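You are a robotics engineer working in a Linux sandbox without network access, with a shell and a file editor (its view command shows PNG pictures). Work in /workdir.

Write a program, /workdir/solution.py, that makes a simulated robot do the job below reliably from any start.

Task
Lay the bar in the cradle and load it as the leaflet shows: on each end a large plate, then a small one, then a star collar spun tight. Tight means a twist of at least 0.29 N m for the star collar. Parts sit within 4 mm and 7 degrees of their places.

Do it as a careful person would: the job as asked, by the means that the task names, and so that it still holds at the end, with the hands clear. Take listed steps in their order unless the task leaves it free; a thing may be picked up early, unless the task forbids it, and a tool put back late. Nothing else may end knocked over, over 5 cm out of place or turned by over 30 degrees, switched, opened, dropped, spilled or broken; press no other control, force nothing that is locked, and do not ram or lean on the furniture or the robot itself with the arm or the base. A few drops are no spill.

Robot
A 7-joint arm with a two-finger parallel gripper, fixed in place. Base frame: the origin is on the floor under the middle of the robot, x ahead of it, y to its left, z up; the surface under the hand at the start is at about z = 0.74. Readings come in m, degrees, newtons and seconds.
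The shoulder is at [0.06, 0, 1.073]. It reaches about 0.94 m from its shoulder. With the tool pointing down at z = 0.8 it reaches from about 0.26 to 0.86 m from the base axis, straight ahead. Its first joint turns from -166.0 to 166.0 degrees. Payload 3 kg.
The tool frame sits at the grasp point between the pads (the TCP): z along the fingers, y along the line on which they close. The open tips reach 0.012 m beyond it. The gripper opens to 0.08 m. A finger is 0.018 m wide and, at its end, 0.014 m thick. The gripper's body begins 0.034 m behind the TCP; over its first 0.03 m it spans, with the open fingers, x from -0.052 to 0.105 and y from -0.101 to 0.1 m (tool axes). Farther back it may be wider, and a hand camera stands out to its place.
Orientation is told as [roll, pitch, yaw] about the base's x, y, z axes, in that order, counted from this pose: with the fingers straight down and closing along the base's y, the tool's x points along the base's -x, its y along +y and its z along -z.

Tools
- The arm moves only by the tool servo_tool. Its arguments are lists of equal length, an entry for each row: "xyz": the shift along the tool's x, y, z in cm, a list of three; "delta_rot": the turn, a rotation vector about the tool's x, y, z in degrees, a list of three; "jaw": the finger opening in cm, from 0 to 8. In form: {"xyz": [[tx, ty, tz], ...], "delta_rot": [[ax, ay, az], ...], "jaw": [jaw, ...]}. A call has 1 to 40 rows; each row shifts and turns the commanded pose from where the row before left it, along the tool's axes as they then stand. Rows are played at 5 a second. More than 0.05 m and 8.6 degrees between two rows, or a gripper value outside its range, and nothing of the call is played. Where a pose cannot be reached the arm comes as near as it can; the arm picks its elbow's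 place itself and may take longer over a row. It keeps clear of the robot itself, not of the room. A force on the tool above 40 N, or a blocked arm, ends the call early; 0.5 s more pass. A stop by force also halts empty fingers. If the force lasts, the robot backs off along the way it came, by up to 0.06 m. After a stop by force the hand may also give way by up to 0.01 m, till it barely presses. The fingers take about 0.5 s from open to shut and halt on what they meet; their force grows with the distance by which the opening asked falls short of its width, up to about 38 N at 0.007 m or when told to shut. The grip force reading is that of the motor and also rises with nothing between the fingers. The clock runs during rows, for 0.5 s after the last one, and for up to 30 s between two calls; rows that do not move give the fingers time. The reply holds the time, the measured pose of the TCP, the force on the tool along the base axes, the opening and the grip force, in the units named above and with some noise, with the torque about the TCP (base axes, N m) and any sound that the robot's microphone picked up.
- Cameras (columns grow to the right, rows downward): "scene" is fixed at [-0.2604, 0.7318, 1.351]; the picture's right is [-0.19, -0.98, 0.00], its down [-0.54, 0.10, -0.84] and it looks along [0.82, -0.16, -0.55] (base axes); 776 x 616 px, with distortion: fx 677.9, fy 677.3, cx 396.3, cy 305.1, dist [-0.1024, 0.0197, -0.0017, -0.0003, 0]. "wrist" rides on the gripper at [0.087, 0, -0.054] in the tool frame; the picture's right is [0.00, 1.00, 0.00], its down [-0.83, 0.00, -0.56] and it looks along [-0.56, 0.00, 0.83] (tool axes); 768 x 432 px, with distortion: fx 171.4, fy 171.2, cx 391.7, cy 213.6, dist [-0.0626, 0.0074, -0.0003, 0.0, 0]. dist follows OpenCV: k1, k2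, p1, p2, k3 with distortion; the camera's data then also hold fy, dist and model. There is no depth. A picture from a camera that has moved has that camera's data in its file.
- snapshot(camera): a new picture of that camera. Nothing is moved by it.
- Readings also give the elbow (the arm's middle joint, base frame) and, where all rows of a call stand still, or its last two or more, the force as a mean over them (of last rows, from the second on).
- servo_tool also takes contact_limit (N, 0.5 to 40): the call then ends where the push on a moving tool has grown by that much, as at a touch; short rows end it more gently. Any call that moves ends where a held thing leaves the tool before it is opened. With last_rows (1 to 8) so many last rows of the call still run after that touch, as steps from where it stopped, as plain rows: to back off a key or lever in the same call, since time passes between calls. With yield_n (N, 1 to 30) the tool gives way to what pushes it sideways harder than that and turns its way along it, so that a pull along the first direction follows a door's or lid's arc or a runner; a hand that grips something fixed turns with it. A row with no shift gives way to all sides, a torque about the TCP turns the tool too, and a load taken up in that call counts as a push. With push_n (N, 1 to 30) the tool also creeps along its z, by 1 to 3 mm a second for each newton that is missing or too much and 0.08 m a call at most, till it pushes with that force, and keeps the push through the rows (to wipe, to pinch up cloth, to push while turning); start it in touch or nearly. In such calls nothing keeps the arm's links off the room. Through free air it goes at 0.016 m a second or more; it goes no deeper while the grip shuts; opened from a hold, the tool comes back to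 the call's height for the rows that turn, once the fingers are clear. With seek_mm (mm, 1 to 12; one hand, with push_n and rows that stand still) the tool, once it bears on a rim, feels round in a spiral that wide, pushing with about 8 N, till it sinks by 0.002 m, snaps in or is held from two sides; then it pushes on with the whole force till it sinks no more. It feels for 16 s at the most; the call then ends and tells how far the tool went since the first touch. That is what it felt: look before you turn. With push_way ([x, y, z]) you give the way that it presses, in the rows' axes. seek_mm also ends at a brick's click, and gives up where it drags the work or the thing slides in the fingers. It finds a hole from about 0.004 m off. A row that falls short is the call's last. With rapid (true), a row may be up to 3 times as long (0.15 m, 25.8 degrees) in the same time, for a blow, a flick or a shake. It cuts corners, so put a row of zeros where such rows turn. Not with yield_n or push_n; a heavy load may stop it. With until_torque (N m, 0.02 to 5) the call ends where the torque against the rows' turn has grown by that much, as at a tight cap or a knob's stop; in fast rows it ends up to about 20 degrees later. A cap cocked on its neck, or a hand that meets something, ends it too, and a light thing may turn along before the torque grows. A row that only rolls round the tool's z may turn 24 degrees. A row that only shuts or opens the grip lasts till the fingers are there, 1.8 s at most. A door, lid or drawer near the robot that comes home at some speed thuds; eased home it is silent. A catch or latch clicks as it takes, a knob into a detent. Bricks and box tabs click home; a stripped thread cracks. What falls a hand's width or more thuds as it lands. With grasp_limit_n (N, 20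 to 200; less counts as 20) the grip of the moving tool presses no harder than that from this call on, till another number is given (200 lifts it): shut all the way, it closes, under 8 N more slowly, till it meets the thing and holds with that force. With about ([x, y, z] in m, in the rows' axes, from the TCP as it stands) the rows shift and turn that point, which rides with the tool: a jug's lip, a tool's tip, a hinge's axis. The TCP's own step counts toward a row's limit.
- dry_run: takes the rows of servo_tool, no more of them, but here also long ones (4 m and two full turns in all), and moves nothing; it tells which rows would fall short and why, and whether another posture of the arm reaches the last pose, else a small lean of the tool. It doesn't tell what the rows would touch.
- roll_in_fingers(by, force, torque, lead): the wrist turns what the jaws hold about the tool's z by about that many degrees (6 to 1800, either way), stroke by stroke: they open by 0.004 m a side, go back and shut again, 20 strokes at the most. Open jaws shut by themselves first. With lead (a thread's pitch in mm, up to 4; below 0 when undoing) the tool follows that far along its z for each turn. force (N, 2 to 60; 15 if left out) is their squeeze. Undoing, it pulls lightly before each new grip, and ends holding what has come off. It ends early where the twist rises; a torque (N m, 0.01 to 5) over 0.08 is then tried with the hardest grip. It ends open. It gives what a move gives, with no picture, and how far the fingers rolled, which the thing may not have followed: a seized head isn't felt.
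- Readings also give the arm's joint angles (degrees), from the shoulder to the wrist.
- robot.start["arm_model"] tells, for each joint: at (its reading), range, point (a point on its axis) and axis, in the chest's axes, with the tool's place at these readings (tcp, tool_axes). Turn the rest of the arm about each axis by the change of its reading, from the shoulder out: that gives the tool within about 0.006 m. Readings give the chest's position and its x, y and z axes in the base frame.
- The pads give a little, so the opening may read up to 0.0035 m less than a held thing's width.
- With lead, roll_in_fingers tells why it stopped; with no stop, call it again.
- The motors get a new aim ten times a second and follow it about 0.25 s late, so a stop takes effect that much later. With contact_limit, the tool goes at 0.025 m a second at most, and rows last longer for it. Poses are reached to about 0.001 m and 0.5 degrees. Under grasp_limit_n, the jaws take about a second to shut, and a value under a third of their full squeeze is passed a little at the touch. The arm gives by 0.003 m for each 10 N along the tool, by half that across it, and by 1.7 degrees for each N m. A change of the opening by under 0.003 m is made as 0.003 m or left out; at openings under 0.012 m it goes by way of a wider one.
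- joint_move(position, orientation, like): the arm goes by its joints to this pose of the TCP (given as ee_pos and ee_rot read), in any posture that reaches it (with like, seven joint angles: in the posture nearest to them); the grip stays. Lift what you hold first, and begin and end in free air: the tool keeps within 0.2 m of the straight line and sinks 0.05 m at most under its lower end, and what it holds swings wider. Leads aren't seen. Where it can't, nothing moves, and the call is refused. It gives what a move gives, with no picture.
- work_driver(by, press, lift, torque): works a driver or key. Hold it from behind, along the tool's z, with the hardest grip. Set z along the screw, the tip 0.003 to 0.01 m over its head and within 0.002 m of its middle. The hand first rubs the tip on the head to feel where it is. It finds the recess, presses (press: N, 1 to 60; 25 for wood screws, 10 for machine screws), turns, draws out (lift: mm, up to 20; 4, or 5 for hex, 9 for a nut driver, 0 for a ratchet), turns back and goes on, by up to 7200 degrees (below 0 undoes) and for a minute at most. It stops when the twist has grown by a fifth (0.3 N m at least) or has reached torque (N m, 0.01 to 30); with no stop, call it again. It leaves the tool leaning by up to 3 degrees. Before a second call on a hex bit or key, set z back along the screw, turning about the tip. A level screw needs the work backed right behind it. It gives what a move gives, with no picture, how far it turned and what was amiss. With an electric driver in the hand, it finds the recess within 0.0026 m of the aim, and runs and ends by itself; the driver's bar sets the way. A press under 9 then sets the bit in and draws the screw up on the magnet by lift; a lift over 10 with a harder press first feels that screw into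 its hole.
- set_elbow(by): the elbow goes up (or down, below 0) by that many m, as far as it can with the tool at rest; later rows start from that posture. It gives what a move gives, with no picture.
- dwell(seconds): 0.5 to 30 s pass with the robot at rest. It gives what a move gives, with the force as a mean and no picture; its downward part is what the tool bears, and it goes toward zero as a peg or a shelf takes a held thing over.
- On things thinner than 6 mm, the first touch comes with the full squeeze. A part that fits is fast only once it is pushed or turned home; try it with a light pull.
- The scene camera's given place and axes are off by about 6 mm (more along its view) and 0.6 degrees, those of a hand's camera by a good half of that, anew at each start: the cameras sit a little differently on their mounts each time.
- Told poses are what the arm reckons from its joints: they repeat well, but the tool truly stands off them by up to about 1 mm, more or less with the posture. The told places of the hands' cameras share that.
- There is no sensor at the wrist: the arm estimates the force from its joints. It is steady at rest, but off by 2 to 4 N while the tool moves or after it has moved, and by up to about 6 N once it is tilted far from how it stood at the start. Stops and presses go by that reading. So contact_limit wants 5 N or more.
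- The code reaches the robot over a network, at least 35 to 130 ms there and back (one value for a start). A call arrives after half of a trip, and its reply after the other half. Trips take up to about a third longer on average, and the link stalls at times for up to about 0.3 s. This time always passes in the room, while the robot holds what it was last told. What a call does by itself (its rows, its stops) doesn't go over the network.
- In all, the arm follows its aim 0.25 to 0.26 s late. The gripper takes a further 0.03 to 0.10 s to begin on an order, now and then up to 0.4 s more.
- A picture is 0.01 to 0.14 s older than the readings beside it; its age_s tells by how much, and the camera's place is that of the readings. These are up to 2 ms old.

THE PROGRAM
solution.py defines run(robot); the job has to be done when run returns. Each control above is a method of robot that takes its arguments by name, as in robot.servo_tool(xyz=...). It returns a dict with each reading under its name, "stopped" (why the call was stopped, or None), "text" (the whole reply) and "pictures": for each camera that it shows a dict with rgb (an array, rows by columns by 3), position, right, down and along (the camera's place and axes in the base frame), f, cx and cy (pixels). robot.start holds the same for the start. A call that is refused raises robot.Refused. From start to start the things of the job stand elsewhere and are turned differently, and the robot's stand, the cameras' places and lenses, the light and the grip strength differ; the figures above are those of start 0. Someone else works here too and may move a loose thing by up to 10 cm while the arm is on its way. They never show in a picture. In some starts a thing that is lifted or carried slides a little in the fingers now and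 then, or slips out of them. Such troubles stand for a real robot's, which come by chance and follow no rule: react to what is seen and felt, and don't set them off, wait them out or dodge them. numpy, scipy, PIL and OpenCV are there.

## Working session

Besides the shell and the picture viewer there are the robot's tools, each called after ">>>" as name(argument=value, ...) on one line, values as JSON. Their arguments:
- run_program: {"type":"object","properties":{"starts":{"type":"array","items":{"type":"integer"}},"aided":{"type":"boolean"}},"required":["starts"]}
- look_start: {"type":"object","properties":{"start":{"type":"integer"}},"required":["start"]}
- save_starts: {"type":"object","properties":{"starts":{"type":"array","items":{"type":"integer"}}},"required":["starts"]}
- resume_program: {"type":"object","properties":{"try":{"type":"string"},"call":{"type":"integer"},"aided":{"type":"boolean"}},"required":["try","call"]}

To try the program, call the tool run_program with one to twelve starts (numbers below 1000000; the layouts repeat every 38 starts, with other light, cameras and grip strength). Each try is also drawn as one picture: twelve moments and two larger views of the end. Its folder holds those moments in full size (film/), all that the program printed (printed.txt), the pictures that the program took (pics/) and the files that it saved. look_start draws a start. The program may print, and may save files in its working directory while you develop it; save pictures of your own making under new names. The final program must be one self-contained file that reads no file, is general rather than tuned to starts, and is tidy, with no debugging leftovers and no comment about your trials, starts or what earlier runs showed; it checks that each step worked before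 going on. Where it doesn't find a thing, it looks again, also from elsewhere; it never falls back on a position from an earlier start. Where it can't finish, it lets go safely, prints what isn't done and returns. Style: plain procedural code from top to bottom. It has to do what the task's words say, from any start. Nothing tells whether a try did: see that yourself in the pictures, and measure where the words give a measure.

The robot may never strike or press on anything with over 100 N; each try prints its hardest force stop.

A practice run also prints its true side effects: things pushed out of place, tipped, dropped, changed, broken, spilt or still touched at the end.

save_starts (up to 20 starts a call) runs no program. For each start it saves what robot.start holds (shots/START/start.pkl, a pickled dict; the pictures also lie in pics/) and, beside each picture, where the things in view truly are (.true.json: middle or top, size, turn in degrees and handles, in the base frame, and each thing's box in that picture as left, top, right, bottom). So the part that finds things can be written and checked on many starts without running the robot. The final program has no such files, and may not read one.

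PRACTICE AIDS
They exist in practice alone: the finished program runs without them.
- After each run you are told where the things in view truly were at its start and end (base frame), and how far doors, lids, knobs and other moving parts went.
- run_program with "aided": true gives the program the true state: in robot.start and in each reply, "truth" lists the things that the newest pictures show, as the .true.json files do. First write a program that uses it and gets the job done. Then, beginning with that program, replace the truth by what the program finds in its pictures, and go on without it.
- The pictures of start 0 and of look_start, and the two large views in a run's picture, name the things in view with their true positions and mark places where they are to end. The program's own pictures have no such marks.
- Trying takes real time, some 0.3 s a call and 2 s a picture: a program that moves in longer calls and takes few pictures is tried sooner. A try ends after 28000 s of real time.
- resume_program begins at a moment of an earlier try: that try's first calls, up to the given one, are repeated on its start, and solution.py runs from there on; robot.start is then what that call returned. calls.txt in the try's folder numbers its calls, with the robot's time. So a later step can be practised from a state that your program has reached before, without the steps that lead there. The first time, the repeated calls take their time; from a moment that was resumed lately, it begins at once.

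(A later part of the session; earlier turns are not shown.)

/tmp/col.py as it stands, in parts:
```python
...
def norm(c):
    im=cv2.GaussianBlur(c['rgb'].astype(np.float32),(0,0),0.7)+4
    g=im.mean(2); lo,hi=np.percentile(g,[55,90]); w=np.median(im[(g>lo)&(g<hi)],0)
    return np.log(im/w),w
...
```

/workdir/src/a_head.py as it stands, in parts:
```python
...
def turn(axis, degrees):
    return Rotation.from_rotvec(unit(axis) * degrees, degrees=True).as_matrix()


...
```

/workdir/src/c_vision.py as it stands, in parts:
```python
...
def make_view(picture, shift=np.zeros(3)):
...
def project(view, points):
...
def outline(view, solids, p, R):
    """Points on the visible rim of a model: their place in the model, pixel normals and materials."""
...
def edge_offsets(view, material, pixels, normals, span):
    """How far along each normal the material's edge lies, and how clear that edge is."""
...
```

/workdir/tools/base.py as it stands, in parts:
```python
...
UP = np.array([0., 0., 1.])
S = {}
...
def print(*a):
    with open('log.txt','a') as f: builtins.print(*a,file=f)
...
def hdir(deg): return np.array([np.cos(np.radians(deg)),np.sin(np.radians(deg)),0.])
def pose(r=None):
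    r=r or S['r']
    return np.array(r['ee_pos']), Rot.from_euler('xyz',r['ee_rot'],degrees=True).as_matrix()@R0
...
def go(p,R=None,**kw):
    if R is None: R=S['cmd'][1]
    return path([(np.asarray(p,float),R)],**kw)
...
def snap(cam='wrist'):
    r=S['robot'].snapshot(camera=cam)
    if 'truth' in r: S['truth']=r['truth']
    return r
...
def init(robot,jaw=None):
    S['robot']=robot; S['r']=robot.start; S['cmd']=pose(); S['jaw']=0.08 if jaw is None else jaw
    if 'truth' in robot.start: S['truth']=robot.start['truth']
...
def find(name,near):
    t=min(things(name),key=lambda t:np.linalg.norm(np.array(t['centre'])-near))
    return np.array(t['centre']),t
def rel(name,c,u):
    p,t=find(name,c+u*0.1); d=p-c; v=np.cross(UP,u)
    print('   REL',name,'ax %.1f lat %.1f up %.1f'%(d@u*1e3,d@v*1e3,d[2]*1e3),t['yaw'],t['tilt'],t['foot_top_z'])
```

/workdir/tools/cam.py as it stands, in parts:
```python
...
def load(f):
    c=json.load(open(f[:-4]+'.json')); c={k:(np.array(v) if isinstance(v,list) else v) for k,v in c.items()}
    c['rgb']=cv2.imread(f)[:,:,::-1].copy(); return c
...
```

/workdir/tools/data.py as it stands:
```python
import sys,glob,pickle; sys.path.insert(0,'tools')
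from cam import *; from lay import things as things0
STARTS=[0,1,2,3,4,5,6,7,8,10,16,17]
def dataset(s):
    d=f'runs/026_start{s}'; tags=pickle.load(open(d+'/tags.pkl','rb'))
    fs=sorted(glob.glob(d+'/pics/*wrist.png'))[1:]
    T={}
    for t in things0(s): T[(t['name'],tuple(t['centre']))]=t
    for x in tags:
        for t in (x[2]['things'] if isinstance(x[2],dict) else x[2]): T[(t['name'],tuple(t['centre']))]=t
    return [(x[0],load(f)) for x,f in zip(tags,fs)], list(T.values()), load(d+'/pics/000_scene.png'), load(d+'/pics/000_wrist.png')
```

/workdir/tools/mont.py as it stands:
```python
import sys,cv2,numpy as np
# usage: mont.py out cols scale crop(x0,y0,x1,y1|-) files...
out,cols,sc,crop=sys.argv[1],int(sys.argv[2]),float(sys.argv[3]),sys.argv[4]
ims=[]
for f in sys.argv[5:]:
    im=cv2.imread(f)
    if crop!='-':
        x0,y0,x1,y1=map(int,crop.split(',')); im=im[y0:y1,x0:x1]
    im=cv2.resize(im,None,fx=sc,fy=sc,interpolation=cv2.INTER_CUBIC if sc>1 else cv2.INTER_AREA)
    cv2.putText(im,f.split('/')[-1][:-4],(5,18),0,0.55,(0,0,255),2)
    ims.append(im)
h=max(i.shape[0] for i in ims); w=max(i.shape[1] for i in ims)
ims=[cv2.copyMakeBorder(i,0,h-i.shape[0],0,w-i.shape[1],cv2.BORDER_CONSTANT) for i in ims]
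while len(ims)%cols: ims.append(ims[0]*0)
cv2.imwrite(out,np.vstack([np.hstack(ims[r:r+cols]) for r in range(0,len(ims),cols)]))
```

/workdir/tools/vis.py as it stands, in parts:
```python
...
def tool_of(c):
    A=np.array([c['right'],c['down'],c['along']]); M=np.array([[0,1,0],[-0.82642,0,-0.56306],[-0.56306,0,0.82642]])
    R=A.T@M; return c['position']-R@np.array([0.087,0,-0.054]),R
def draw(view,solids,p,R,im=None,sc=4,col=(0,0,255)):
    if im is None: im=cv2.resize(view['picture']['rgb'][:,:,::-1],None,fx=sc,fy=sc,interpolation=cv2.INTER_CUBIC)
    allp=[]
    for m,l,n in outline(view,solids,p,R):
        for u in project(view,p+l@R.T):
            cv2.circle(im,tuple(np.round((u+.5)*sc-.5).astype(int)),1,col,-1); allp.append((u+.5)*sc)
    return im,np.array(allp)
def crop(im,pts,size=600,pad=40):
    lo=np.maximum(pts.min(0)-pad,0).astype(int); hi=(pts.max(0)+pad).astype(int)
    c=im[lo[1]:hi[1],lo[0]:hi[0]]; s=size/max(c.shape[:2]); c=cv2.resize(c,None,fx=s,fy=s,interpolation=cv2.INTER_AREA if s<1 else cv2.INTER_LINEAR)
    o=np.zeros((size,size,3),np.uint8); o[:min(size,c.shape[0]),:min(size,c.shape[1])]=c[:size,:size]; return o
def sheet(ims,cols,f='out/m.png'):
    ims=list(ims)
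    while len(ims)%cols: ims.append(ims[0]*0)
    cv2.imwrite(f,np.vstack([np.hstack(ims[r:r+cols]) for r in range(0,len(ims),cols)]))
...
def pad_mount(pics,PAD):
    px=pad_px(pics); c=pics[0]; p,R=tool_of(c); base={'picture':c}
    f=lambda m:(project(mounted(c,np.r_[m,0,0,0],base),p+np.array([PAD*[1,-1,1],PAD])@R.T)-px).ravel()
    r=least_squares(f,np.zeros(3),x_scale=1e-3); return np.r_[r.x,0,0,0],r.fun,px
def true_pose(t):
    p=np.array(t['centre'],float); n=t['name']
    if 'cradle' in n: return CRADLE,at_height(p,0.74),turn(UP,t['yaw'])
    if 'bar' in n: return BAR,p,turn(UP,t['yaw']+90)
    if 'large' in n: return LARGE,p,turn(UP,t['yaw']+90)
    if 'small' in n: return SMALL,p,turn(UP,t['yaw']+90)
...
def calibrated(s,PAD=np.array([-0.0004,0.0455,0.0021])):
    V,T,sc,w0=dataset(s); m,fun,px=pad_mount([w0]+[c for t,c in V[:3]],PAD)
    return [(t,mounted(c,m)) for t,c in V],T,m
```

```bash
cd /workdir && cat > /tmp/t5.py <<'E'
exec(open('tools/vis.py').read())
res=pickle.load(open('out/mounts.pkl','rb'))
for s in STARTS:
    V,T,m=calibrated(s); o=f'{s:2d} '
    t=[t for t in T if 'cradle' in t['name']][0]; so,p,R=true_pose(t)
    for tag,v in V[3:6]:
        tp,tR=tool_of(v['picture'])
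        p1,R1,sh=fit([v],so,p,R,[5,5,5,0,0,5],spans=(10,8,6,4,3,2,2))
        p2,R2,sh=fit([v],so,p1,R1,[5,5,5,3,3,5],spans=(4,3,2,2))
        o+=f" | w {((p1-p)*1e3).round(1)} t {(tR.T@(p1-p)*1e3).round(1)[:2]} tilt {(tR.T@Rotation.from_matrix(R2@R.T).as_rotvec(degrees=True)).round(1)}"
    print(o)
E
python3 /tmp/t5.py
```

```text
 0  | w [ 2.1 -1.3 -2.8] t [-0.2 -2.4] tilt [ 0.9 -0.6  0.7] | w [ 2.  -1.2  0.1] t [ 1.9 -1.3] tilt [1.  0.3 0.5] | w [1.3 0.4 0.2] t [1.3 0.2] tilt [0.3 0.6 0.3]
 1  | w [0.3 2.1 1. ] t [-1.9  1. ] tilt [ 0.  -0.4  0.5] | w [0.3 1.6 0.4] t [-1.3  1. ] tilt [-0.   0.   0.6] | w [-1.   3.8 -0.4] t [-3.6 -1.8] tilt [ 0.9 -0.2  0.7]
 2  | w [ 4.9 -0.5  0.9] t [-1.9 -4.5] tilt [-0.9  0.1  0.8] | w [ 1.6  0.3 -0.6] t [ 0.6 -1.5] tilt [ 0.5 -0.   0.3] | w [ 1.1  0.8 -0.2] t [1.4 0. ] tilt [0.3 1.1 0.8]
 3  | w [ 3.6 -0.4 -0.2] t [-2.4 -2.7] tilt [ 1.1 -0.2  0.2] | w [1.  0.1 0.4] t [ 0.4 -0.9] tilt [1.  0.1 0.6] | w [0.3 0.1 0.5] t [0.3 0.1] tilt [0.2 0.3 0.6]
 4  | w [ 1.8  0.1 -0.8] t [-1.8 -0. ] tilt [ 0.6 -0.   0.1] | w [ 2.3  1.1 -1.3] t [-2.5  0.4] tilt [0.5 0.3 0.3] | w [-0.   1.5 -0.9] t [-1.4 -0.4] tilt [ 0.6 -0.3  0.4]
 5  | w [ 0.4 -0.  -0.4] t [-0.3 -0.3] tilt [ 0.3 -0.5  0.9] | w [ 0.  -0.4 -0.1] t [ 0.4 -0.1] tilt [-0.   0.1  0.7] | w [-1.1 -1.   0.2] t [-0.9  1.2] tilt [-0.  -0.4  0.7]
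 6  | w [ 3.  -0.5 -0.3] t [-1.4 -2.7] tilt [ 0.2 -0.7 -0.5] | w [ 4.  -2.  -0.3] t [-4.5 -0.3] tilt [ 0.2 -0.7 -0.3] | w [ 2.5 -0.2 -0.2] t [-0.8 -2.3] tilt [ 0.3 -0.5 -0.3]
 7  | w [ 2.5  3.9 -1.7] t [-4.5 -0.9] tilt [ 0.1 -0.9  0.4] | w [-0.1  1.8  0.4] t [-1.6 -0.9] tilt [ 0.7 -0.4  0.2] | w [-1.   0.9  0.1] t [-0.3 -1.3] tilt [ 0.2 -0.2  0.3]
 8  | w [ 0.4 -1.5  0. ] t [ 0.9 -1.3] tilt [ 0.4 -0.1  0.7] | w [-0.8  0.8  0.6] t [1.1 0.1] tilt [-0.1  0.5  0.5] | w [ 0.  -1.3  0.3] t [ 1.  -0.8] tilt [0.5 0.1 0.8]
10  | w [ 1.6 -0.6  0. ] t [-0.1 -1.7] tilt [ 0.3 -0.8  0.3] | w [ 1.5 -1.1  0.5] t [-1.8 -0.6] tilt [-0.1 -0.6  0.1] | w [2.3 2.8 0.3] t [-3.3 -1.5] tilt [0.2 1.5 0.2]
16  | w [ 3.2  3.7 -2.1] t [-4.9 -0.8] tilt [ 0.  -0.8  0.3] | w [-0.5  2.3 -0. ] t [-2.3 -0.6] tilt [ 1.  -0.2  0.5] | w [-0.1  1.9  0.6] t [ 0.7 -1.8] tilt [0.4 0.2 0.4]
17  | w [ 0.2  0.3 -0.5] t [-0.4  0. ] tilt [ 0.2  0.  -0.6] | w [0.1 0.5 0.1] t [-0.5  0.2] tilt [ 0.3  0.2 -0.5] | w [-0.6  1.5 -0.4] t [-1.4 -0.8] tilt [-0.  -0.7 -0.8]
```

```bash
cd /workdir && sed -n '27,33p;67,72p;122,134p' runs/021_start37/calls.txt | cut -c1-120; grep -n "REL" runs/021_start37/log.txt | head -40 | cut -c1-140; cat > exp.py <<'E'
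def run(robot):
    init(robot,0.0); snap()
    c=find('bar',pose()[0])[0]; p0,R=pose(); name=NAME
    t=find('cradle',c)[1]; u=hdir(t['yaw']); u*=np.sign(u@(p0-c)); v=np.cross(UP,u)
    rel(name,c,u)
    for dv,dz in ((0,0),(1.5,0),(-1.5,0),(0,1.5),(0,-1.5),(3,0),(-3,0),(0,3),(0,-3),(4.5,0),(0,-4.5)):
        q=p0+(v*dv+UP*dz)*1e-3
        go(q,hold=2); F0=np.array(S['r']['force'])
        r=go(q-u*DEPTH,step=0.002,hold=2); F=np.array(r['force'])-F0; d=(pose()[0]-q)*1e3
        print('##',dv,dz,'Fax %.1f Flat %.1f Fz %.1f'%(F@u,F@v,F[2]),'ax %.1f lat %.1f z %.1f'%(d@u,d@v,d[2]),r['width']); snap(); rel(name,c,u)
        go(q,step=0.004); snap(); rel(name,c,u); rel('bar',c,u)
E
(cat tools/base.py; echo "NAME='large'; DEPTH=0.017"; cat exp.py) > solution.py
```

```text
27 38.7 s snapshot
28 40.4 s servo_tool
29 41.5 s servo_tool
30 41.6 s snapshot
31 41.7 s snapshot
32 44.4 s servo_tool
33 44.4 s snapshot
67 85.2 s servo_tool
68 85.3 s snapshot
69 86.1 s servo_tool
70 87.3 s servo_tool
71 87.4 s snapshot
72 87.5 s snapshot
122 151.7 s servo_tool
123 154.4 s servo_tool
124 155.9 s servo_tool
125 158.3 s servo_tool
126 159.3 s servo_tool
127 159.4 s snapshot
128 162.0 s servo_tool
129 163.5 s servo_tool
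130 165.9 s servo_tool
131 166.9 s servo_tool
132 169.5 s servo_tool
133 171.0 s servo_tool
134 173.5 s servo_tool
18:   REL large ax 124.5 lat -0.0 up 0.0 -138.0 90 [0.777, 0.872]
20:   REL large ax 124.5 lat -0.0 up 0.0 -138.0 90 [0.777, 0.872]
22:   REL large ax 67.9 lat -0.0 up -1.0 -138.0 90 [0.777, 0.872]
23:   REL bar ax -1.4 lat 0.0 up 0.0 -135.0 90 [0.8, 0.85]
26:   REL large ax 67.9 lat -0.0 up -1.0 -135.0 90 [0.777, 0.871]
34:   REL large ax 125.9 lat 0.0 up 0.0 47.0 90 [0.777, 0.873]
36:   REL large ax 125.9 lat 0.0 up 0.0 47.0 90 [0.777, 0.873]
38:   REL large ax 68.6 lat -0.7 up 0.0 48.0 90 [0.777, 0.873]
39:   REL bar ax 1.4 lat 0.0 up 0.0 -135.0 90 [0.8, 0.85]
42:   REL large ax 68.6 lat -0.7 up -1.0 45.0 90 [0.776, 0.873]
50:   REL small ax 125.2 lat -0.7 up 0.0 42.0 90 [0.788, 0.862]
52:   REL small ax 125.2 lat -0.7 up 0.0 42.0 90 [0.788, 0.862]
54:   REL small ax 100.4 lat -0.0 up 1.0 49.0 90 [0.788, 0.863]
55:   REL bar ax -1.4 lat 0.0 up 0.0 -135.0 90 [0.8, 0.85]
58:   REL small ax 100.4 lat -0.0 up -1.0 46.0 90 [0.787, 0.861]
62:   REL small ax 79.9 lat 0.7 up -1.0 -132.0 90 [0.787, 0.861]
63:   REL bar ax -1.4 lat 0.0 up 0.0 -135.0 90 [0.8, 0.85]
66:   REL small ax 79.9 lat 0.7 up -1.0 -135.0 90 [0.787, 0.861]
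74:   REL small ax 125.2 lat -0.7 up 0.0 -132.0 90 [0.788, 0.863]
76:   REL small ax 125.2 lat 0.7 up 0.0 -132.0 90 [0.788, 0.863]
78:   REL small ax 101.8 lat 1.4 up 1.0 -127.0 90 [0.788, 0.863]
79:   REL bar ax 0.7 lat 0.7 up 0.0 -135.0 90 [0.8, 0.85]
82:   REL small ax 101.1 lat 0.7 up -1.0 -133.0 90 [0.786, 0.862]
86:   REL small ax 81.3 lat 0.7 up -1.0 -135.0 90 [0.785, 0.863]
87:   REL bar ax 0.0 lat 0.0 up 0.0 -135.0 90 [0.8, 0.85]
90:   REL small ax 81.3 lat 0.7 up -1.0 -134.0 90 [0.785, 0.863]
97:   REL collar ax 128.7 lat -0.0 up 0.0 16.0 90 [0.801, 0.848]
99:   REL collar ax 128.7 lat -0.0 up 0.0 18.0 90 [0.801, 0.849]
101:   REL collar ax 106.8 lat 0.7 up 0.0 -129.0 90 [0.801, 0.849]
102:   REL bar ax 0.0 lat 0.0 up 0.0 -135.0 90 [0.8, 0.85]
104:   REL collar ax 106.1 lat -0.0 up 0.0 -135.0 90 [0.792, 0.858]
105:   REL bar ax 0.0 lat 0.0 up 0.0 -135.0 90 [0.799, 0.851]
107:   REL collar ax 106.1 lat -0.0 up 0.0 -135.0 90 [0.792, 0.857]
120:   REL collar ax 105.4 lat -0.7 up 0.0 45.0 90 [0.794, 0.856]
121:   REL bar ax -0.7 lat -0.7 up 0.0 -135.0 90 [0.8, 0.85]
134:   REL collar ax 103.9 lat -0.7 up 0.0 -135.0 90 [0.796, 0.854]
135:   REL bar ax -0.7 lat -0.7 up 0.0 -135.0 90 [0.799, 0.85]
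148:   REL collar ax 102.5 lat -0.7 up 0.0 -135.0 90 [0.799, 0.85]
149:   REL bar ax -0.7 lat -0.7 up 0.0 -135.0 90 [0.8, 0.85]
162:   REL collar ax 102.5 lat -0.7 up 0.0 45.0 90 [0.799, 0.85]
```

>>> resume_program(try="021_start37", call=28, aided=true)

```text
start 37: the program ran to its end; ended at 104 s after 56 calls; force stops 0; side effects: bell large right is still touched; picture: runs/027_start37/film.png
truly, at the start (base frame, m): dumbbell cradle middle [0.417, 0.559, 0.788], turned -45.0 degrees; dumbbell bar middle [0.347, 0.44, 0.762], turned -129.0 degrees; large weight plate middle [0.205, 0.625, 0.794], turned 53.0 degrees; small weight plate middle [0.165, 0.659, 0.784], turned -127.0 degrees; large weight plate middle [0.556, 0.458, 0.794], turned -147.0 degrees; small weight plate middle [0.582, 0.412, 0.784], turned 33.0 degrees; star collar middle [0.123, 0.689, 0.772], turned 136.0 degrees; star collar middle [0.611, 0.369, 0.772], turned -64.0 degrees; plate stand middle [0.583, 0.413, 0.751], turned -57.0 degrees
truly, at the end (base frame, m): dumbbell cradle middle [0.415, 0.562, 0.788], turned -44.0 degrees; dumbbell bar middle [0.414, 0.563, 0.825], turned -134.0 degrees; large weight plate middle [0.205, 0.625, 0.794], turned 53.0 degrees; small weight plate middle [0.165, 0.659, 0.784], turned -127.0 degrees; large weight plate middle [0.465, 0.513, 0.824], turned -139.0 degrees; small weight plate middle [0.582, 0.413, 0.784], turned 33.0 degrees; star collar middle [0.123, 0.689, 0.772], turned 136.0 degrees; star collar middle [0.611, 0.369, 0.772], turned 117.0 degrees; plate stand middle [0.583, 0.413, 0.751], turned -57.0 degrees; leaflet middle [0.575, 0.697, 0.873], turned -43.0 degrees; plate stand middle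 [0.165, 0.658, 0.751], turned -37.0 degrees
```

```bash
cd /workdir && grep -E "##|REL large" runs/027_start37/log.txt | cut -c1-120; (cat tools/base.py; echo "NAME='collar'; DEPTH=0.017"; cat exp.py) > solution.py; grep -n snapshot runs/021_start37/calls.txt | sed -n 28,40p
```

```text
   REL large ax 69.3 lat -0.0 up -1.0 -135.0 90 [0.777, 0.871]
## 0 0 Fax 28.2 Flat -3.0 Fz 2.3 ax -2.2 lat 0.4 z 0.2 0.013
   REL large ax 67.9 lat -0.0 up -1.0 -107.0 89 [0.777, 0.872]
   REL large ax 68.6 lat 0.7 up -1.0 -138.0 90 [0.777, 0.872]
## 1.5 0 Fax 20.1 Flat 2.0 Fz 0.6 ax -5.7 lat 1.0 z 0.3 0.013
   REL large ax 64.3 lat 2.1 up -1.0 -109.0 89 [0.776, 0.872]
   REL large ax 68.6 lat 2.1 up -1.0 -137.0 90 [0.777, 0.872]
## -1.5 0 Fax 22.3 Flat -4.1 Fz -0.6 ax -5.4 lat 1.7 z 0.4 0.013
   REL large ax 64.3 lat 0.7 up -1.0 -104.0 89 [0.777, 0.872]
   REL large ax 67.9 lat -0.0 up 0.0 -143.0 90 [0.778, 0.871]
## 0 1.5 Fax 21.3 Flat -0.5 Fz 2.9 ax -5.5 lat 0.6 z -1.1 0.013
   REL large ax 64.3 lat 0.7 up -1.0 -106.0 89 [0.777, 0.872]
   REL large ax 68.6 lat 0.7 up -1.0 -139.0 90 [0.777, 0.871]
## 0 -1.5 Fax 21.0 Flat 0.1 Fz 1.9 ax -5.5 lat 0.8 z 1.7 0.013
   REL large ax 64.3 lat 0.7 up -1.0 -110.0 89 [0.777, 0.872]
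   REL large ax 67.9 lat 1.4 up -1.0 -140.0 90 [0.777, 0.871]
## 3 0 Fax 20.5 Flat -0.1 Fz 0.9 ax -5.8 lat -0.5 z 0.2 0.013
   REL large ax 64.3 lat 2.1 up -1.0 -110.0 89 [0.777, 0.872]
   REL large ax 67.9 lat 2.8 up -1.0 -142.0 90 [0.777, 0.872]
## -3 0 Fax 20.5 Flat -3.8 Fz 1.0 ax -5.4 lat 2.2 z 0.4 0.013
   REL large ax 64.3 lat 0.7 up -1.0 -32.0 89 [0.778, 0.871]
   REL large ax 68.6 lat 0.7 up -1.0 66.0 90 [0.778, 0.871]
## 0 3 Fax 19.4 Flat -3.6 Fz 2.7 ax -5.5 lat 0.6 z -1.5 0.013
   REL large ax 64.3 lat 2.1 up 0.0 -66.0 89 [0.779, 0.872]
   REL large ax 69.3 lat 1.4 up 0.0 -165.0 90 [0.779, 0.871]
## 0 -3 Fax 22.1 Flat -0.3 Fz 0.0 ax -5.9 lat 1.0 z 3.2 0.013
   REL large ax 64.3 lat 2.1 up -1.0 -60.0 89 [0.778, 0.87]
   REL large ax 66.5 lat 1.4 up -1.0 173.0 90 [0.778, 0.87]
## 4.5 0 Fax 22.5 Flat -0.1 Fz 0.9 ax -5.9 lat -0.8 z 0.5 0.013
   REL large ax 63.6 lat 2.8 up -1.0 -119.0 89 [0.776, 0.873]
   REL large ax 67.9 lat 2.8 up -1.0 -140.0 90 [0.775, 0.873]
## 0 -4.5 Fax 20.1 Flat -1.8 Fz 1.3 ax -5.7 lat 2.4 z 4.8 0.013
   REL large ax 63.6 lat 1.4 up -1.0 -119.0 89 [0.776, 0.873]
   REL large ax 67.9 lat 1.4 up -1.0 -139.0 90 [0.776, 0.872]
85:85 104.6 s snapshot
88:88 107.9 s snapshot
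92:92 112.2 s snapshot
95:95 114.3 s snapshot
96:96 114.5 s snapshot
98:98 118.0 s snapshot
100:100 120.3 s snapshot
103:103 124.4 s snapshot
106:106 127.8 s snapshot
108:108 129.3 s snapshot
110:110 132.6 s snapshot
112:112 134.5 s snapshot
114:114 136.4 s snapshot
```

```bash
cd /workdir && sed -n '19p;51p;98p' runs/021_start37/log.txt | cut -c1-60; sed -n '24,28p' runs/021_start37/calls.txt; awk '$2>65 && $2<72' runs/021_start37/calls.txt; awk '$2>128 && $2<140' runs/021_start37/calls.txt; (cat tools/base.py; echo "NAME='large'; DEPTH=0.017"; cat exp.py) > solution.py
```

```text
 t 35.0 p [0.5053, 0.4707, 0.8624] rot [0.1, -0.1, 45.0] F [
 t 75.8 p [0.5056, 0.4707, 0.853] rot [-0.1, -0.2, 45.0] F [
 t 129.2 p [0.5075, 0.4685, 0.8301] rot [0.0, 0.0, 134.8] F 
24 35.0 s servo_tool
25 35.0 s snapshot
26 38.6 s servo_tool
27 38.7 s snapshot
28 40.4 s servo_tool
51 65.5 s servo_tool
52 67.1 s servo_tool
53 68.9 s servo_tool
54 70.9 s servo_tool
107 129.2 s servo_tool
108 129.3 s snapshot
109 132.5 s servo_tool
110 132.6 s snapshot
111 134.4 s servo_tool
112 134.5 s snapshot
113 136.3 s servo_tool
114 136.4 s snapshot
115 139.3 s servo_tool
```

>>> resume_program(try="021_start37", call=25, aided=true)

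```text
start 37: the program ran to its end; ended at 99 s after 56 calls; force stops 0; side effects: bell large right is still touched; picture: runs/028_start37/film.png
truly, at the start (base frame, m): dumbbell cradle middle [0.417, 0.559, 0.788], turned -45.0 degrees; dumbbell bar middle [0.347, 0.44, 0.762], turned -129.0 degrees; large weight plate middle [0.205, 0.625, 0.794], turned 53.0 degrees; small weight plate middle [0.165, 0.659, 0.784], turned -127.0 degrees; large weight plate middle [0.556, 0.458, 0.794], turned -147.0 degrees; small weight plate middle [0.582, 0.412, 0.784], turned 33.0 degrees; star collar middle [0.123, 0.689, 0.772], turned 136.0 degrees; star collar middle [0.611, 0.369, 0.772], turned -64.0 degrees; plate stand middle [0.583, 0.413, 0.751], turned -57.0 degrees
truly, at the end (base frame, m): dumbbell cradle middle [0.417, 0.559, 0.788], turned -45.0 degrees; dumbbell bar middle [0.416, 0.56, 0.825], turned -135.0 degrees; large weight plate middle [0.205, 0.625, 0.794], turned 53.0 degrees; small weight plate middle [0.165, 0.659, 0.784], turned -127.0 degrees; large weight plate middle [0.505, 0.471, 0.82], turned -137.0 degrees; small weight plate middle [0.582, 0.413, 0.784], turned 33.0 degrees; star collar middle [0.123, 0.689, 0.772], turned 136.0 degrees; star collar middle [0.611, 0.369, 0.772], turned 117.0 degrees; plate stand middle [0.583, 0.413, 0.751], turned -57.0 degrees; leaflet middle [0.575, 0.697, 0.873], turned -43.0 degrees; plate stand middle [0.165, 0.658, 0.751], turned -37.0 degrees
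```

```bash
cd /workdir && grep -E "##|REL large" runs/028_start37/log.txt | cut -c1-120
```

```text
   REL large ax 125.9 lat -0.0 up 0.0 -138.0 90 [0.777, 0.872]
## 0 0 Fax -0.6 Flat 0.6 Fz 0.2 ax -17.5 lat 0.4 z -0.5 0.013
   REL large ax 108.9 lat -0.0 up -1.0 -138.0 90 [0.776, 0.872]
   REL large ax 125.9 lat -0.0 up 0.0 -138.0 90 [0.777, 0.872]
## 1.5 0 Fax -0.2 Flat -2.8 Fz 2.2 ax -17.5 lat -0.0 z 0.0 0.013
   REL large ax 108.9 lat 1.4 up -1.0 -138.0 90 [0.777, 0.872]
   REL large ax 125.9 lat 1.4 up -1.0 -138.0 90 [0.777, 0.872]
## -1.5 0 Fax -0.9 Flat 0.4 Fz 0.6 ax -17.1 lat 0.4 z 0.0 0.013
   REL large ax 108.9 lat -1.4 up -1.0 -139.0 90 [0.777, 0.872]
   REL large ax 125.9 lat -1.4 up -1.0 -138.0 90 [0.776, 0.872]
## 0 1.5 Fax 1.6 Flat 0.1 Fz -0.8 ax -17.4 lat 0.4 z -0.6 0.013
   REL large ax 108.9 lat -0.0 up 1.0 -136.0 90 [0.778, 0.873]
   REL large ax 125.9 lat -0.0 up 1.0 -138.0 90 [0.778, 0.874]
## 0 -1.5 Fax -0.1 Flat 0.9 Fz 3.4 ax -17.5 lat 0.1 z 0.9 0.013
   REL large ax 108.9 lat -0.0 up -1.0 -140.0 90 [0.776, 0.872]
   REL large ax 125.9 lat -0.0 up -3.0 -137.0 90 [0.774, 0.87]
## 3 0 Fax 6.6 Flat -1.9 Fz 0.2 ax -13.3 lat -0.9 z -0.1 0.013
   REL large ax 113.1 lat 1.4 up -1.0 -128.0 90 [0.776, 0.872]
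   REL large ax 125.9 lat 2.8 up -1.0 -137.0 90 [0.776, 0.872]
## -3 0 Fax 8.9 Flat -1.3 Fz 0.4 ax -11.9 lat 0.3 z -0.7 0.013
   REL large ax 114.6 lat -2.8 up -1.0 -125.0 90 [0.776, 0.872]
   REL large ax 125.9 lat -2.8 up -1.0 -137.0 90 [0.776, 0.872]
## 0 3 Fax 0.5 Flat -0.2 Fz -4.0 ax -17.6 lat 0.1 z -1.8 0.013
   REL large ax 108.9 lat -0.0 up 1.0 -138.0 90 [0.778, 0.874]
   REL large ax 125.9 lat -0.0 up 2.0 -137.0 90 [0.78, 0.875]
## 0 -3 Fax 10.3 Flat -3.2 Fz 0.9 ax -11.8 lat -0.1 z -0.4 0.013
   REL large ax 114.6 lat -0.0 up -4.0 -124.0 89 [0.773, 0.869]
   REL large ax 125.9 lat -0.0 up -4.0 -137.0 90 [0.773, 0.869]
## 4.5 0 Fax 9.8 Flat -0.6 Fz 1.4 ax -12.0 lat 0.4 z -0.4 0.013
   REL large ax 115.3 lat 4.9 up -1.0 -123.0 89 [0.776, 0.872]
   REL large ax 126.6 lat 4.9 up -1.0 -137.0 90 [0.776, 0.872]
## 0 -4.5 Fax 7.6 Flat 0.6 Fz 0.4 ax -11.6 lat 0.3 z -0.2 0.013
   REL large ax 114.6 lat -0.0 up -5.0 -126.0 90 [0.772, 0.868]
   REL large ax 125.9 lat -0.0 up -5.0 -137.0 90 [0.772, 0.868]
```

```bash
cd /workdir && (cat tools/base.py; echo "NAME='collar'; DEPTH=0.02"; cat exp.py) > solution.py
```

```text
(no output)
```

>>> resume_program(try="021_start37", call=108, aided=true)

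```text
start 37: the program ran to its end; ended at 199 s after 56 calls; force stops 0; side effects: bell collar right is still touched; picture: runs/029_start37/film.png
truly, at the start (base frame, m): dumbbell cradle middle [0.417, 0.559, 0.788], turned -45.0 degrees; dumbbell bar middle [0.347, 0.44, 0.762], turned -129.0 degrees; large weight plate middle [0.205, 0.625, 0.794], turned 53.0 degrees; small weight plate middle [0.165, 0.659, 0.784], turned -127.0 degrees; large weight plate middle [0.556, 0.458, 0.794], turned -147.0 degrees; small weight plate middle [0.582, 0.412, 0.784], turned 33.0 degrees; star collar middle [0.123, 0.689, 0.772], turned 136.0 degrees; star collar middle [0.611, 0.369, 0.772], turned -64.0 degrees; plate stand middle [0.583, 0.413, 0.751], turned -57.0 degrees
truly, at the end (base frame, m): dumbbell cradle middle [0.417, 0.559, 0.788], turned -45.0 degrees; dumbbell bar middle [0.416, 0.56, 0.825], turned -135.0 degrees; large weight plate middle [0.368, 0.607, 0.824], turned 45.0 degrees; small weight plate middle [0.359, 0.617, 0.824], turned -135.0 degrees; large weight plate middle [0.464, 0.512, 0.824], turned -135.0 degrees; small weight plate middle [0.473, 0.502, 0.824], turned -135.0 degrees; star collar middle [0.123, 0.689, 0.772], turned -27.0 degrees; star collar middle [0.509, 0.468, 0.82], turned 130.0 degrees; plate stand middle [0.583, 0.414, 0.751], turned -57.0 degrees; leaflet middle [0.575, 0.697, 0.873], turned -43.0 degrees; plate stand middle [0.164, 0.658, 0.751], turned -37.0 degrees
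```

```bash
cd /workdir && grep -E "##|REL collar" runs/029_start37/log.txt | cut -c1-120; ls runs/029_start37/pics/*wrist.png | head -5;  python3 tools/mont.py out/m.png 3 3 300,160,490,340 runs/021_start37/pics/{120,123,126,128,130,133}_wrist.png
```

```text
   REL collar ax 128.7 lat -0.0 up 0.0 17.0 90 [0.801, 0.849]
## 0 0 Fax 0.4 Flat 2.2 Fz 0.1 ax -20.4 lat -0.1 z -0.2 0.0507
   REL collar ax 108.9 lat -0.0 up 0.0 38.0 90 [0.801, 0.848]
   REL collar ax 128.7 lat -0.0 up 0.0 24.0 90 [0.801, 0.849]
## 1.5 0 Fax -0.4 Flat -1.8 Fz 0.0 ax -20.6 lat -0.5 z -0.2 0.0507
   REL collar ax 108.9 lat 1.4 up 0.0 36.0 90 [0.801, 0.849]
   REL collar ax 128.7 lat 1.4 up 0.0 41.0 90 [0.801, 0.849]
## -1.5 0 Fax -0.3 Flat 3.7 Fz 1.2 ax -20.0 lat 0.3 z 0.3 0.0507
   REL collar ax 108.9 lat -1.4 up 0.0 43.0 90 [0.801, 0.849]
   REL collar ax 128.7 lat -1.4 up -1.0 39.0 90 [0.8, 0.848]
## 0 1.5 Fax 0.4 Flat -1.7 Fz -0.2 ax -20.0 lat -0.2 z -0.8 0.0507
   REL collar ax 108.9 lat -0.0 up 0.0 35.0 90 [0.802, 0.849]
   REL collar ax 128.7 lat -0.0 up 1.0 39.0 90 [0.803, 0.85]
## 0 -1.5 Fax 2.1 Flat -0.5 Fz 1.2 ax -19.7 lat 0.1 z 1.1 0.0507
   REL collar ax 108.9 lat -0.0 up -1.0 92.0 90 [0.8, 0.848]
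   REL collar ax 128.7 lat -0.0 up -2.0 91.0 90 [0.799, 0.847]
## 3 0 Fax 12.6 Flat -0.4 Fz 1.4 ax -13.2 lat -0.7 z -0.3 0.0507
   REL collar ax 116.0 lat 2.8 up 0.0 45.0 90 [0.801, 0.848]
   REL collar ax 128.7 lat 2.8 up 0.0 92.0 90 [0.801, 0.849]
## -3 0 Fax 0.0 Flat 4.5 Fz -1.0 ax -21.4 lat 1.3 z 0.2 0.0504
   REL collar ax 107.5 lat -1.4 up 0.0 80.0 90 [0.801, 0.849]
   REL collar ax 128.7 lat -2.8 up -1.0 98.0 90 [0.8, 0.848]
## 0 3 Fax -1.2 Flat 0.2 Fz -4.7 ax -20.4 lat -0.8 z -2.2 0.0504
   REL collar ax 108.2 lat -0.7 up 1.0 1.0 90 [0.802, 0.849]
   REL collar ax 128.7 lat -0.0 up 2.0 27.0 90 [0.803, 0.851]
## 0 -3 Fax 8.1 Flat -1.3 Fz -1.7 ax -15.3 lat -0.1 z -0.9 0.0507
   REL collar ax 114.6 lat -0.0 up -4.0 130.0 96 [0.796, 0.846]
   REL collar ax 129.4 lat 0.7 up -4.0 130.0 96 [0.796, 0.846]
## 4.5 0 Fax 13.8 Flat -1.9 Fz -0.2 ax -13.1 lat -0.6 z -0.3 0.0507
   REL collar ax 116.0 lat 4.2 up -1.0 131.0 95 [0.8, 0.849]
   REL collar ax 129.4 lat 4.9 up -1.0 130.0 95 [0.799, 0.849]
## 0 -4.5 Fax 8.4 Flat -1.8 Fz 1.3 ax -15.0 lat 0.0 z -0.1 0.0504
   REL collar ax 114.6 lat -0.0 up -5.0 130.0 96 [0.795, 0.845]
   REL collar ax 129.4 lat 0.7 up -5.0 130.0 96 [0.795, 0.845]
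runs/029_start37/pics/131_wrist.png
runs/029_start37/pics/132_wrist.png
runs/029_start37/pics/135_wrist.png
runs/029_start37/pics/138_wrist.png
runs/029_start37/pics/141_wrist.png
```

View /workdir/out/m.png

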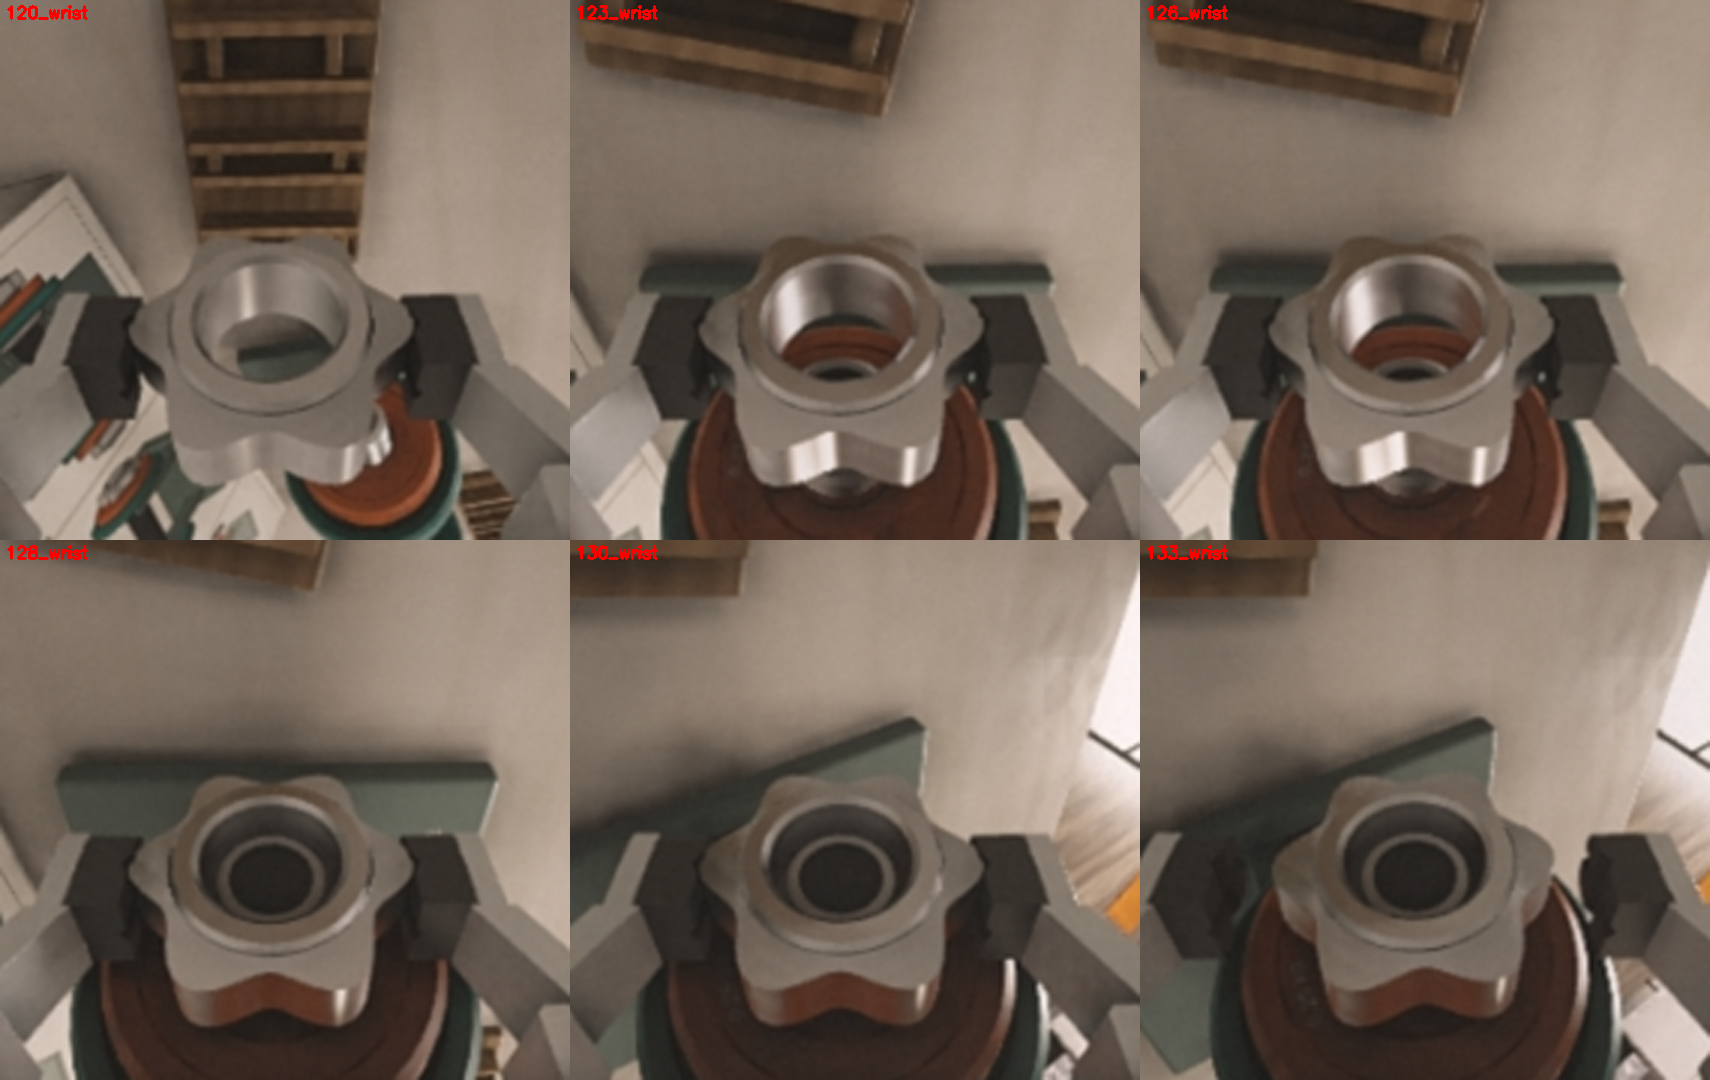

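```bash
cd /workdir && cat > /tmp/t6.py <<'E'
exec(open('tools/vis.py').read())
def cam(c,bv,m):
    # m: t(3), rot about TCP(3), fscale, cx, cy
    v=dict(bv); p,R=tool_of(c); Q=R@Rotation.from_rotvec(m[3:6]).as_matrix()@R.T
    v['eye']=p+Q@(c['position']+R@m[:3]-p); v['axes']=np.array([c['right'],c['down'],c['along']])@Q.T
    pic=dict(c); pic['f']=c['f']*(1+m[6]); pic['fy']=c['fy']*(1+m[6]); pic['cx']=c['cx']+171*m[7]; pic['cy']=c['cy']+171*m[8]; v['picture']=pic
    return v
import sys
for mode in ('rot','rot+t','all'):
  out=[]
  for s in STARTS:
    V,T,sc,w0=dataset(s); pics=[w0]+[c for t,c in V[:3]]
    m,fun,px=pad_mount(pics,np.array([-0.0004,0.0455,0.0021])); m=np.r_[m,0,0,0]; m0=m.copy()
    base=[make_view(c) for t,c in V]
    objs=[list(true_pose(t)) for t in T if true_pose(t)]
    free={'rot':[3,4,5],'rot+t':[0,1,2,3,4,5],'all':list(range(9))}[mode]
    for span in (6,4,3,2,2):
        A=[];b=[];w=[];vid=[]
        for iv,((tag,c),bv) in enumerate(zip(V,base)):
            v=cam(c,bv,m); vs=[cam(c,bv,m+1e-5*np.eye(9)[k]) for k in free]
            for io,(so,p,R) in enumerate(objs):
                if np.linalg.norm(p-v['eye'])>0.45: continue
                for mat,l,n in outline(v,so,p,R):
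                    if mat=='chrome' or not len(l): continue
                    P=p+l@R.T; u=project(v,P); o,cl=edge_offsets(v,mat,u,n,span)
                    J=np.zeros((len(u),3*len(objs)))
                    for k,mv in enumerate((np.array([1,0,0]),np.array([0,1,0]),np.cross(UP,P-p))): J[:,3*io+k]=((project(v,P+1e-5*mv)-u)*n).sum(1)/1e-5
                    A.append(np.hstack([np.stack([((project(x,P)-u)*n).sum(1)/1e-5 for x in vs],1),J])); b.append(o); w.append(cl)
        A,b,w=map(np.concatenate,(A,b,w)); st=np.zeros(A.shape[1])
        for sp in np.geomspace(span,span/4,6):
            ww=w/(1+((b-A@st)/sp)**2)**2; st=np.linalg.solve(A.T@(A*ww[:,None])+np.eye(len(st))*100,A.T@(ww*b))
        m[free]+=st[:len(free)]
        for io,o in enumerate(objs):
            d=st[len(free)+3*io:][:3]; o[1]=o[1]+[d[0],d[1],0]; o[2]=turn(UP,np.degrees(d[2]))@o[2]
    tp=[true_pose(t)[1] for t in T if true_pose(t)]
    dev=np.array([o[1]-q for o,q in zip(objs,tp)])[:,:2]*1e3
    row=np.r_[(m-m0)[:3]*1e3,np.degrees(m[3:6]),m[6]*100,m[7:]*171,np.median(abs(b-A@st)[w>.3]),dev.mean(0),dev.std(0)]; out.append(row)
    if mode=='rot': print(s,row.round(2))
  out=np.array(out); print(mode,'mean',out.mean(0).round(2),'\n    sd',out.std(0).round(2))
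E
python3 /tmp/t6.py
```

```text
0 [ 0.    0.    0.   -0.4  -0.45  0.18  0.    0.    0.    0.38  0.23 -0.88  0.57  0.55]
1 [ 0.    0.    0.    0.03  0.23 -0.08  0.    0.    0.    0.38 -0.74  1.29  0.79  0.27]
2 [ 0.    0.    0.   -0.37 -0.25 -0.36  0.    0.    0.    0.35 -0.01  0.04  1.24  0.86]
3 [ 0.    0.    0.   -0.37 -0.01 -0.23  0.    0.    0.    0.31  0.74 -0.71  0.97  0.74]
4 [ 0.    0.    0.   -0.24  0.24  0.1   0.    0.    0.    0.35  0.35  1.8   1.03  1.82]
5 [ 0.    0.    0.    0.06  0.15 -0.16  0.    0.    0.    0.39 -0.63  0.01  1.21  1.16]
6 [ 0.    0.    0.    0.02  0.18  0.07  0.    0.    0.    0.29  1.25 -0.86  0.58  0.84]
7 [ 0.    0.    0.   -0.16  0.29  0.14  0.    0.    0.    0.35 -0.19  0.88  0.38  0.3 ]
8 [ 0.    0.    0.   -0.31 -0.34 -0.11  0.    0.    0.    0.36  0.06  0.51  0.28  0.16]
10 [ 0.    0.    0.   -0.02  0.25 -0.06  0.    0.    0.    0.31  0.68 -1.38  0.28  0.4 ]
16 [ 0.    0.    0.   -0.28  0.22 -0.57  0.    0.    0.    0.39 -0.15  0.83  0.32  0.58]
17 [ 0.    0.    0.    0.04 -0.13  0.27  0.    0.    0.    0.35  0.32  0.63  0.73  0.64]
rot mean [ 0.    0.    0.   -0.17  0.03 -0.07  0.    0.    0.    0.35  0.16  0.18  0.7   0.69] 
    sd [0.   0.   0.   0.17 0.25 0.23 0.   0.   0.   0.03 0.54 0.94 0.34 0.44]
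rot+t mean [ 0.1   0.11 -0.19 -0.16  0.02 -0.08  0.    0.    0.    0.33  0.05  0.2   0.65  0.72] 
    sd [0.45 0.53 0.41 0.2  0.26 0.23 0.   0.   0.   0.03 0.61 0.85 0.35 0.45]
all mean [ 0.55 -0.11 -0.46 -0.18  0.05 -0.11  0.3  -0.13 -0.2   0.31  0.11  0.12  0.62  0.75] 
    sd [0.64 0.38 1.16 0.21 0.26 0.25 0.5  0.33 0.65 0.02 0.63 0.82 0.37 0.51]
```

```bash
cd /workdir && cat > /tmp/t7.py <<'E'
exec(open('tools/vis.py').read())
ims=[]
for s,k in ((2,3),(16,3),(7,3),(6,4)):
    V,T,m=calibrated(s); t=[t for t in T if 'cradle' in t['name']][0]; so,p,R=true_pose(t); v=V[k][1]
    p1,R1,sh=fit([v],so,p,R,[5,5,5,0,0,5],spans=(10,8,6,4,3,2,2))
    im,pts=draw(v,so,p1,R1); draw(v,so,p,R,im,col=(255,0,0)); ims.append(crop(im,pts,450)); print(v['picture']['age_s'],tool_of(v['picture'])[0],rpy if 0 else '')
sheet(ims,4)
E
python3 /tmp/t7.py; sed -n 7,12p runs/026_start2/log.txt | cut -c1-100;  sed -n 7,10p runs/026_start16/log.txt | cut -c1-100
```

```text
0.092 [0.3858 0.5916 0.9588] 
0.033 [0.4342 0.6076 0.9596] 
0.052 [0.3452 0.7265 0.9665] 
0.049 [0.4635 0.5446 0.8992] 
 t 12.8 p [0.3858, 0.592, 0.9598] rot [0.0, 0.0, 61.2] F [0.1, 0.2, -1.0] T [0.05, -0.07, 0.01] w 0.
 t 13.7 p [0.3851, 0.5921, 0.9594] rot [0.0, 0.0, 61.2] F [0.18, -0.19, -1.07] T [0.09, -0.01, 0.02]
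 t 16.3 p [0.3852, 0.5922, 0.8998] rot [-0.2, 0.0, 124.9] F [-0.5, -0.3, 0.1] T [0.07, 0.0, 0.22] w 
 t 17.3 p [0.3853, 0.5922, 0.8998] rot [-0.2, 0.0, 125.0] F [-0.27, -0.23, -0.1] T [0.04, 0.0, 0.23]
 t 20.8 p [0.3846, 0.5924, 0.9192] rot [-0.2, 0.1, -145.0] F [1.3, -0.4, -1.3] T [0.07, 0.03, 0.06] 
 t 21.8 p [0.385, 0.5925, 0.9202] rot [-0.2, 0.1, -145.1] F [2.25, -1.17, -1.14] T [0.17, 0.17, 0.01
 t 13.4 p [0.4346, 0.6074, 0.9609] rot [-0.1, 0.1, 58.2] F [-1.5, -1.0, -0.4] T [-0.06, -0.01, -0.06
 t 14.3 p [0.4345, 0.6071, 0.9608] rot [-0.2, 0.0, 58.3] F [-0.94, -1.05, -0.79] T [-0.03, 0.01, 0.0
 t 16.7 p [0.4341, 0.6074, 0.9004] rot [0.1, 0.2, 115.2] F [0.3, 0.0, 1.4] T [-0.14, 0.09, 0.23] w 0
 t 17.7 p [0.434, 0.6074, 0.9006] rot [0.1, 0.2, 115.0] F [0.41, -0.07, 1.4] T [-0.14, 0.09, 0.23] w
```

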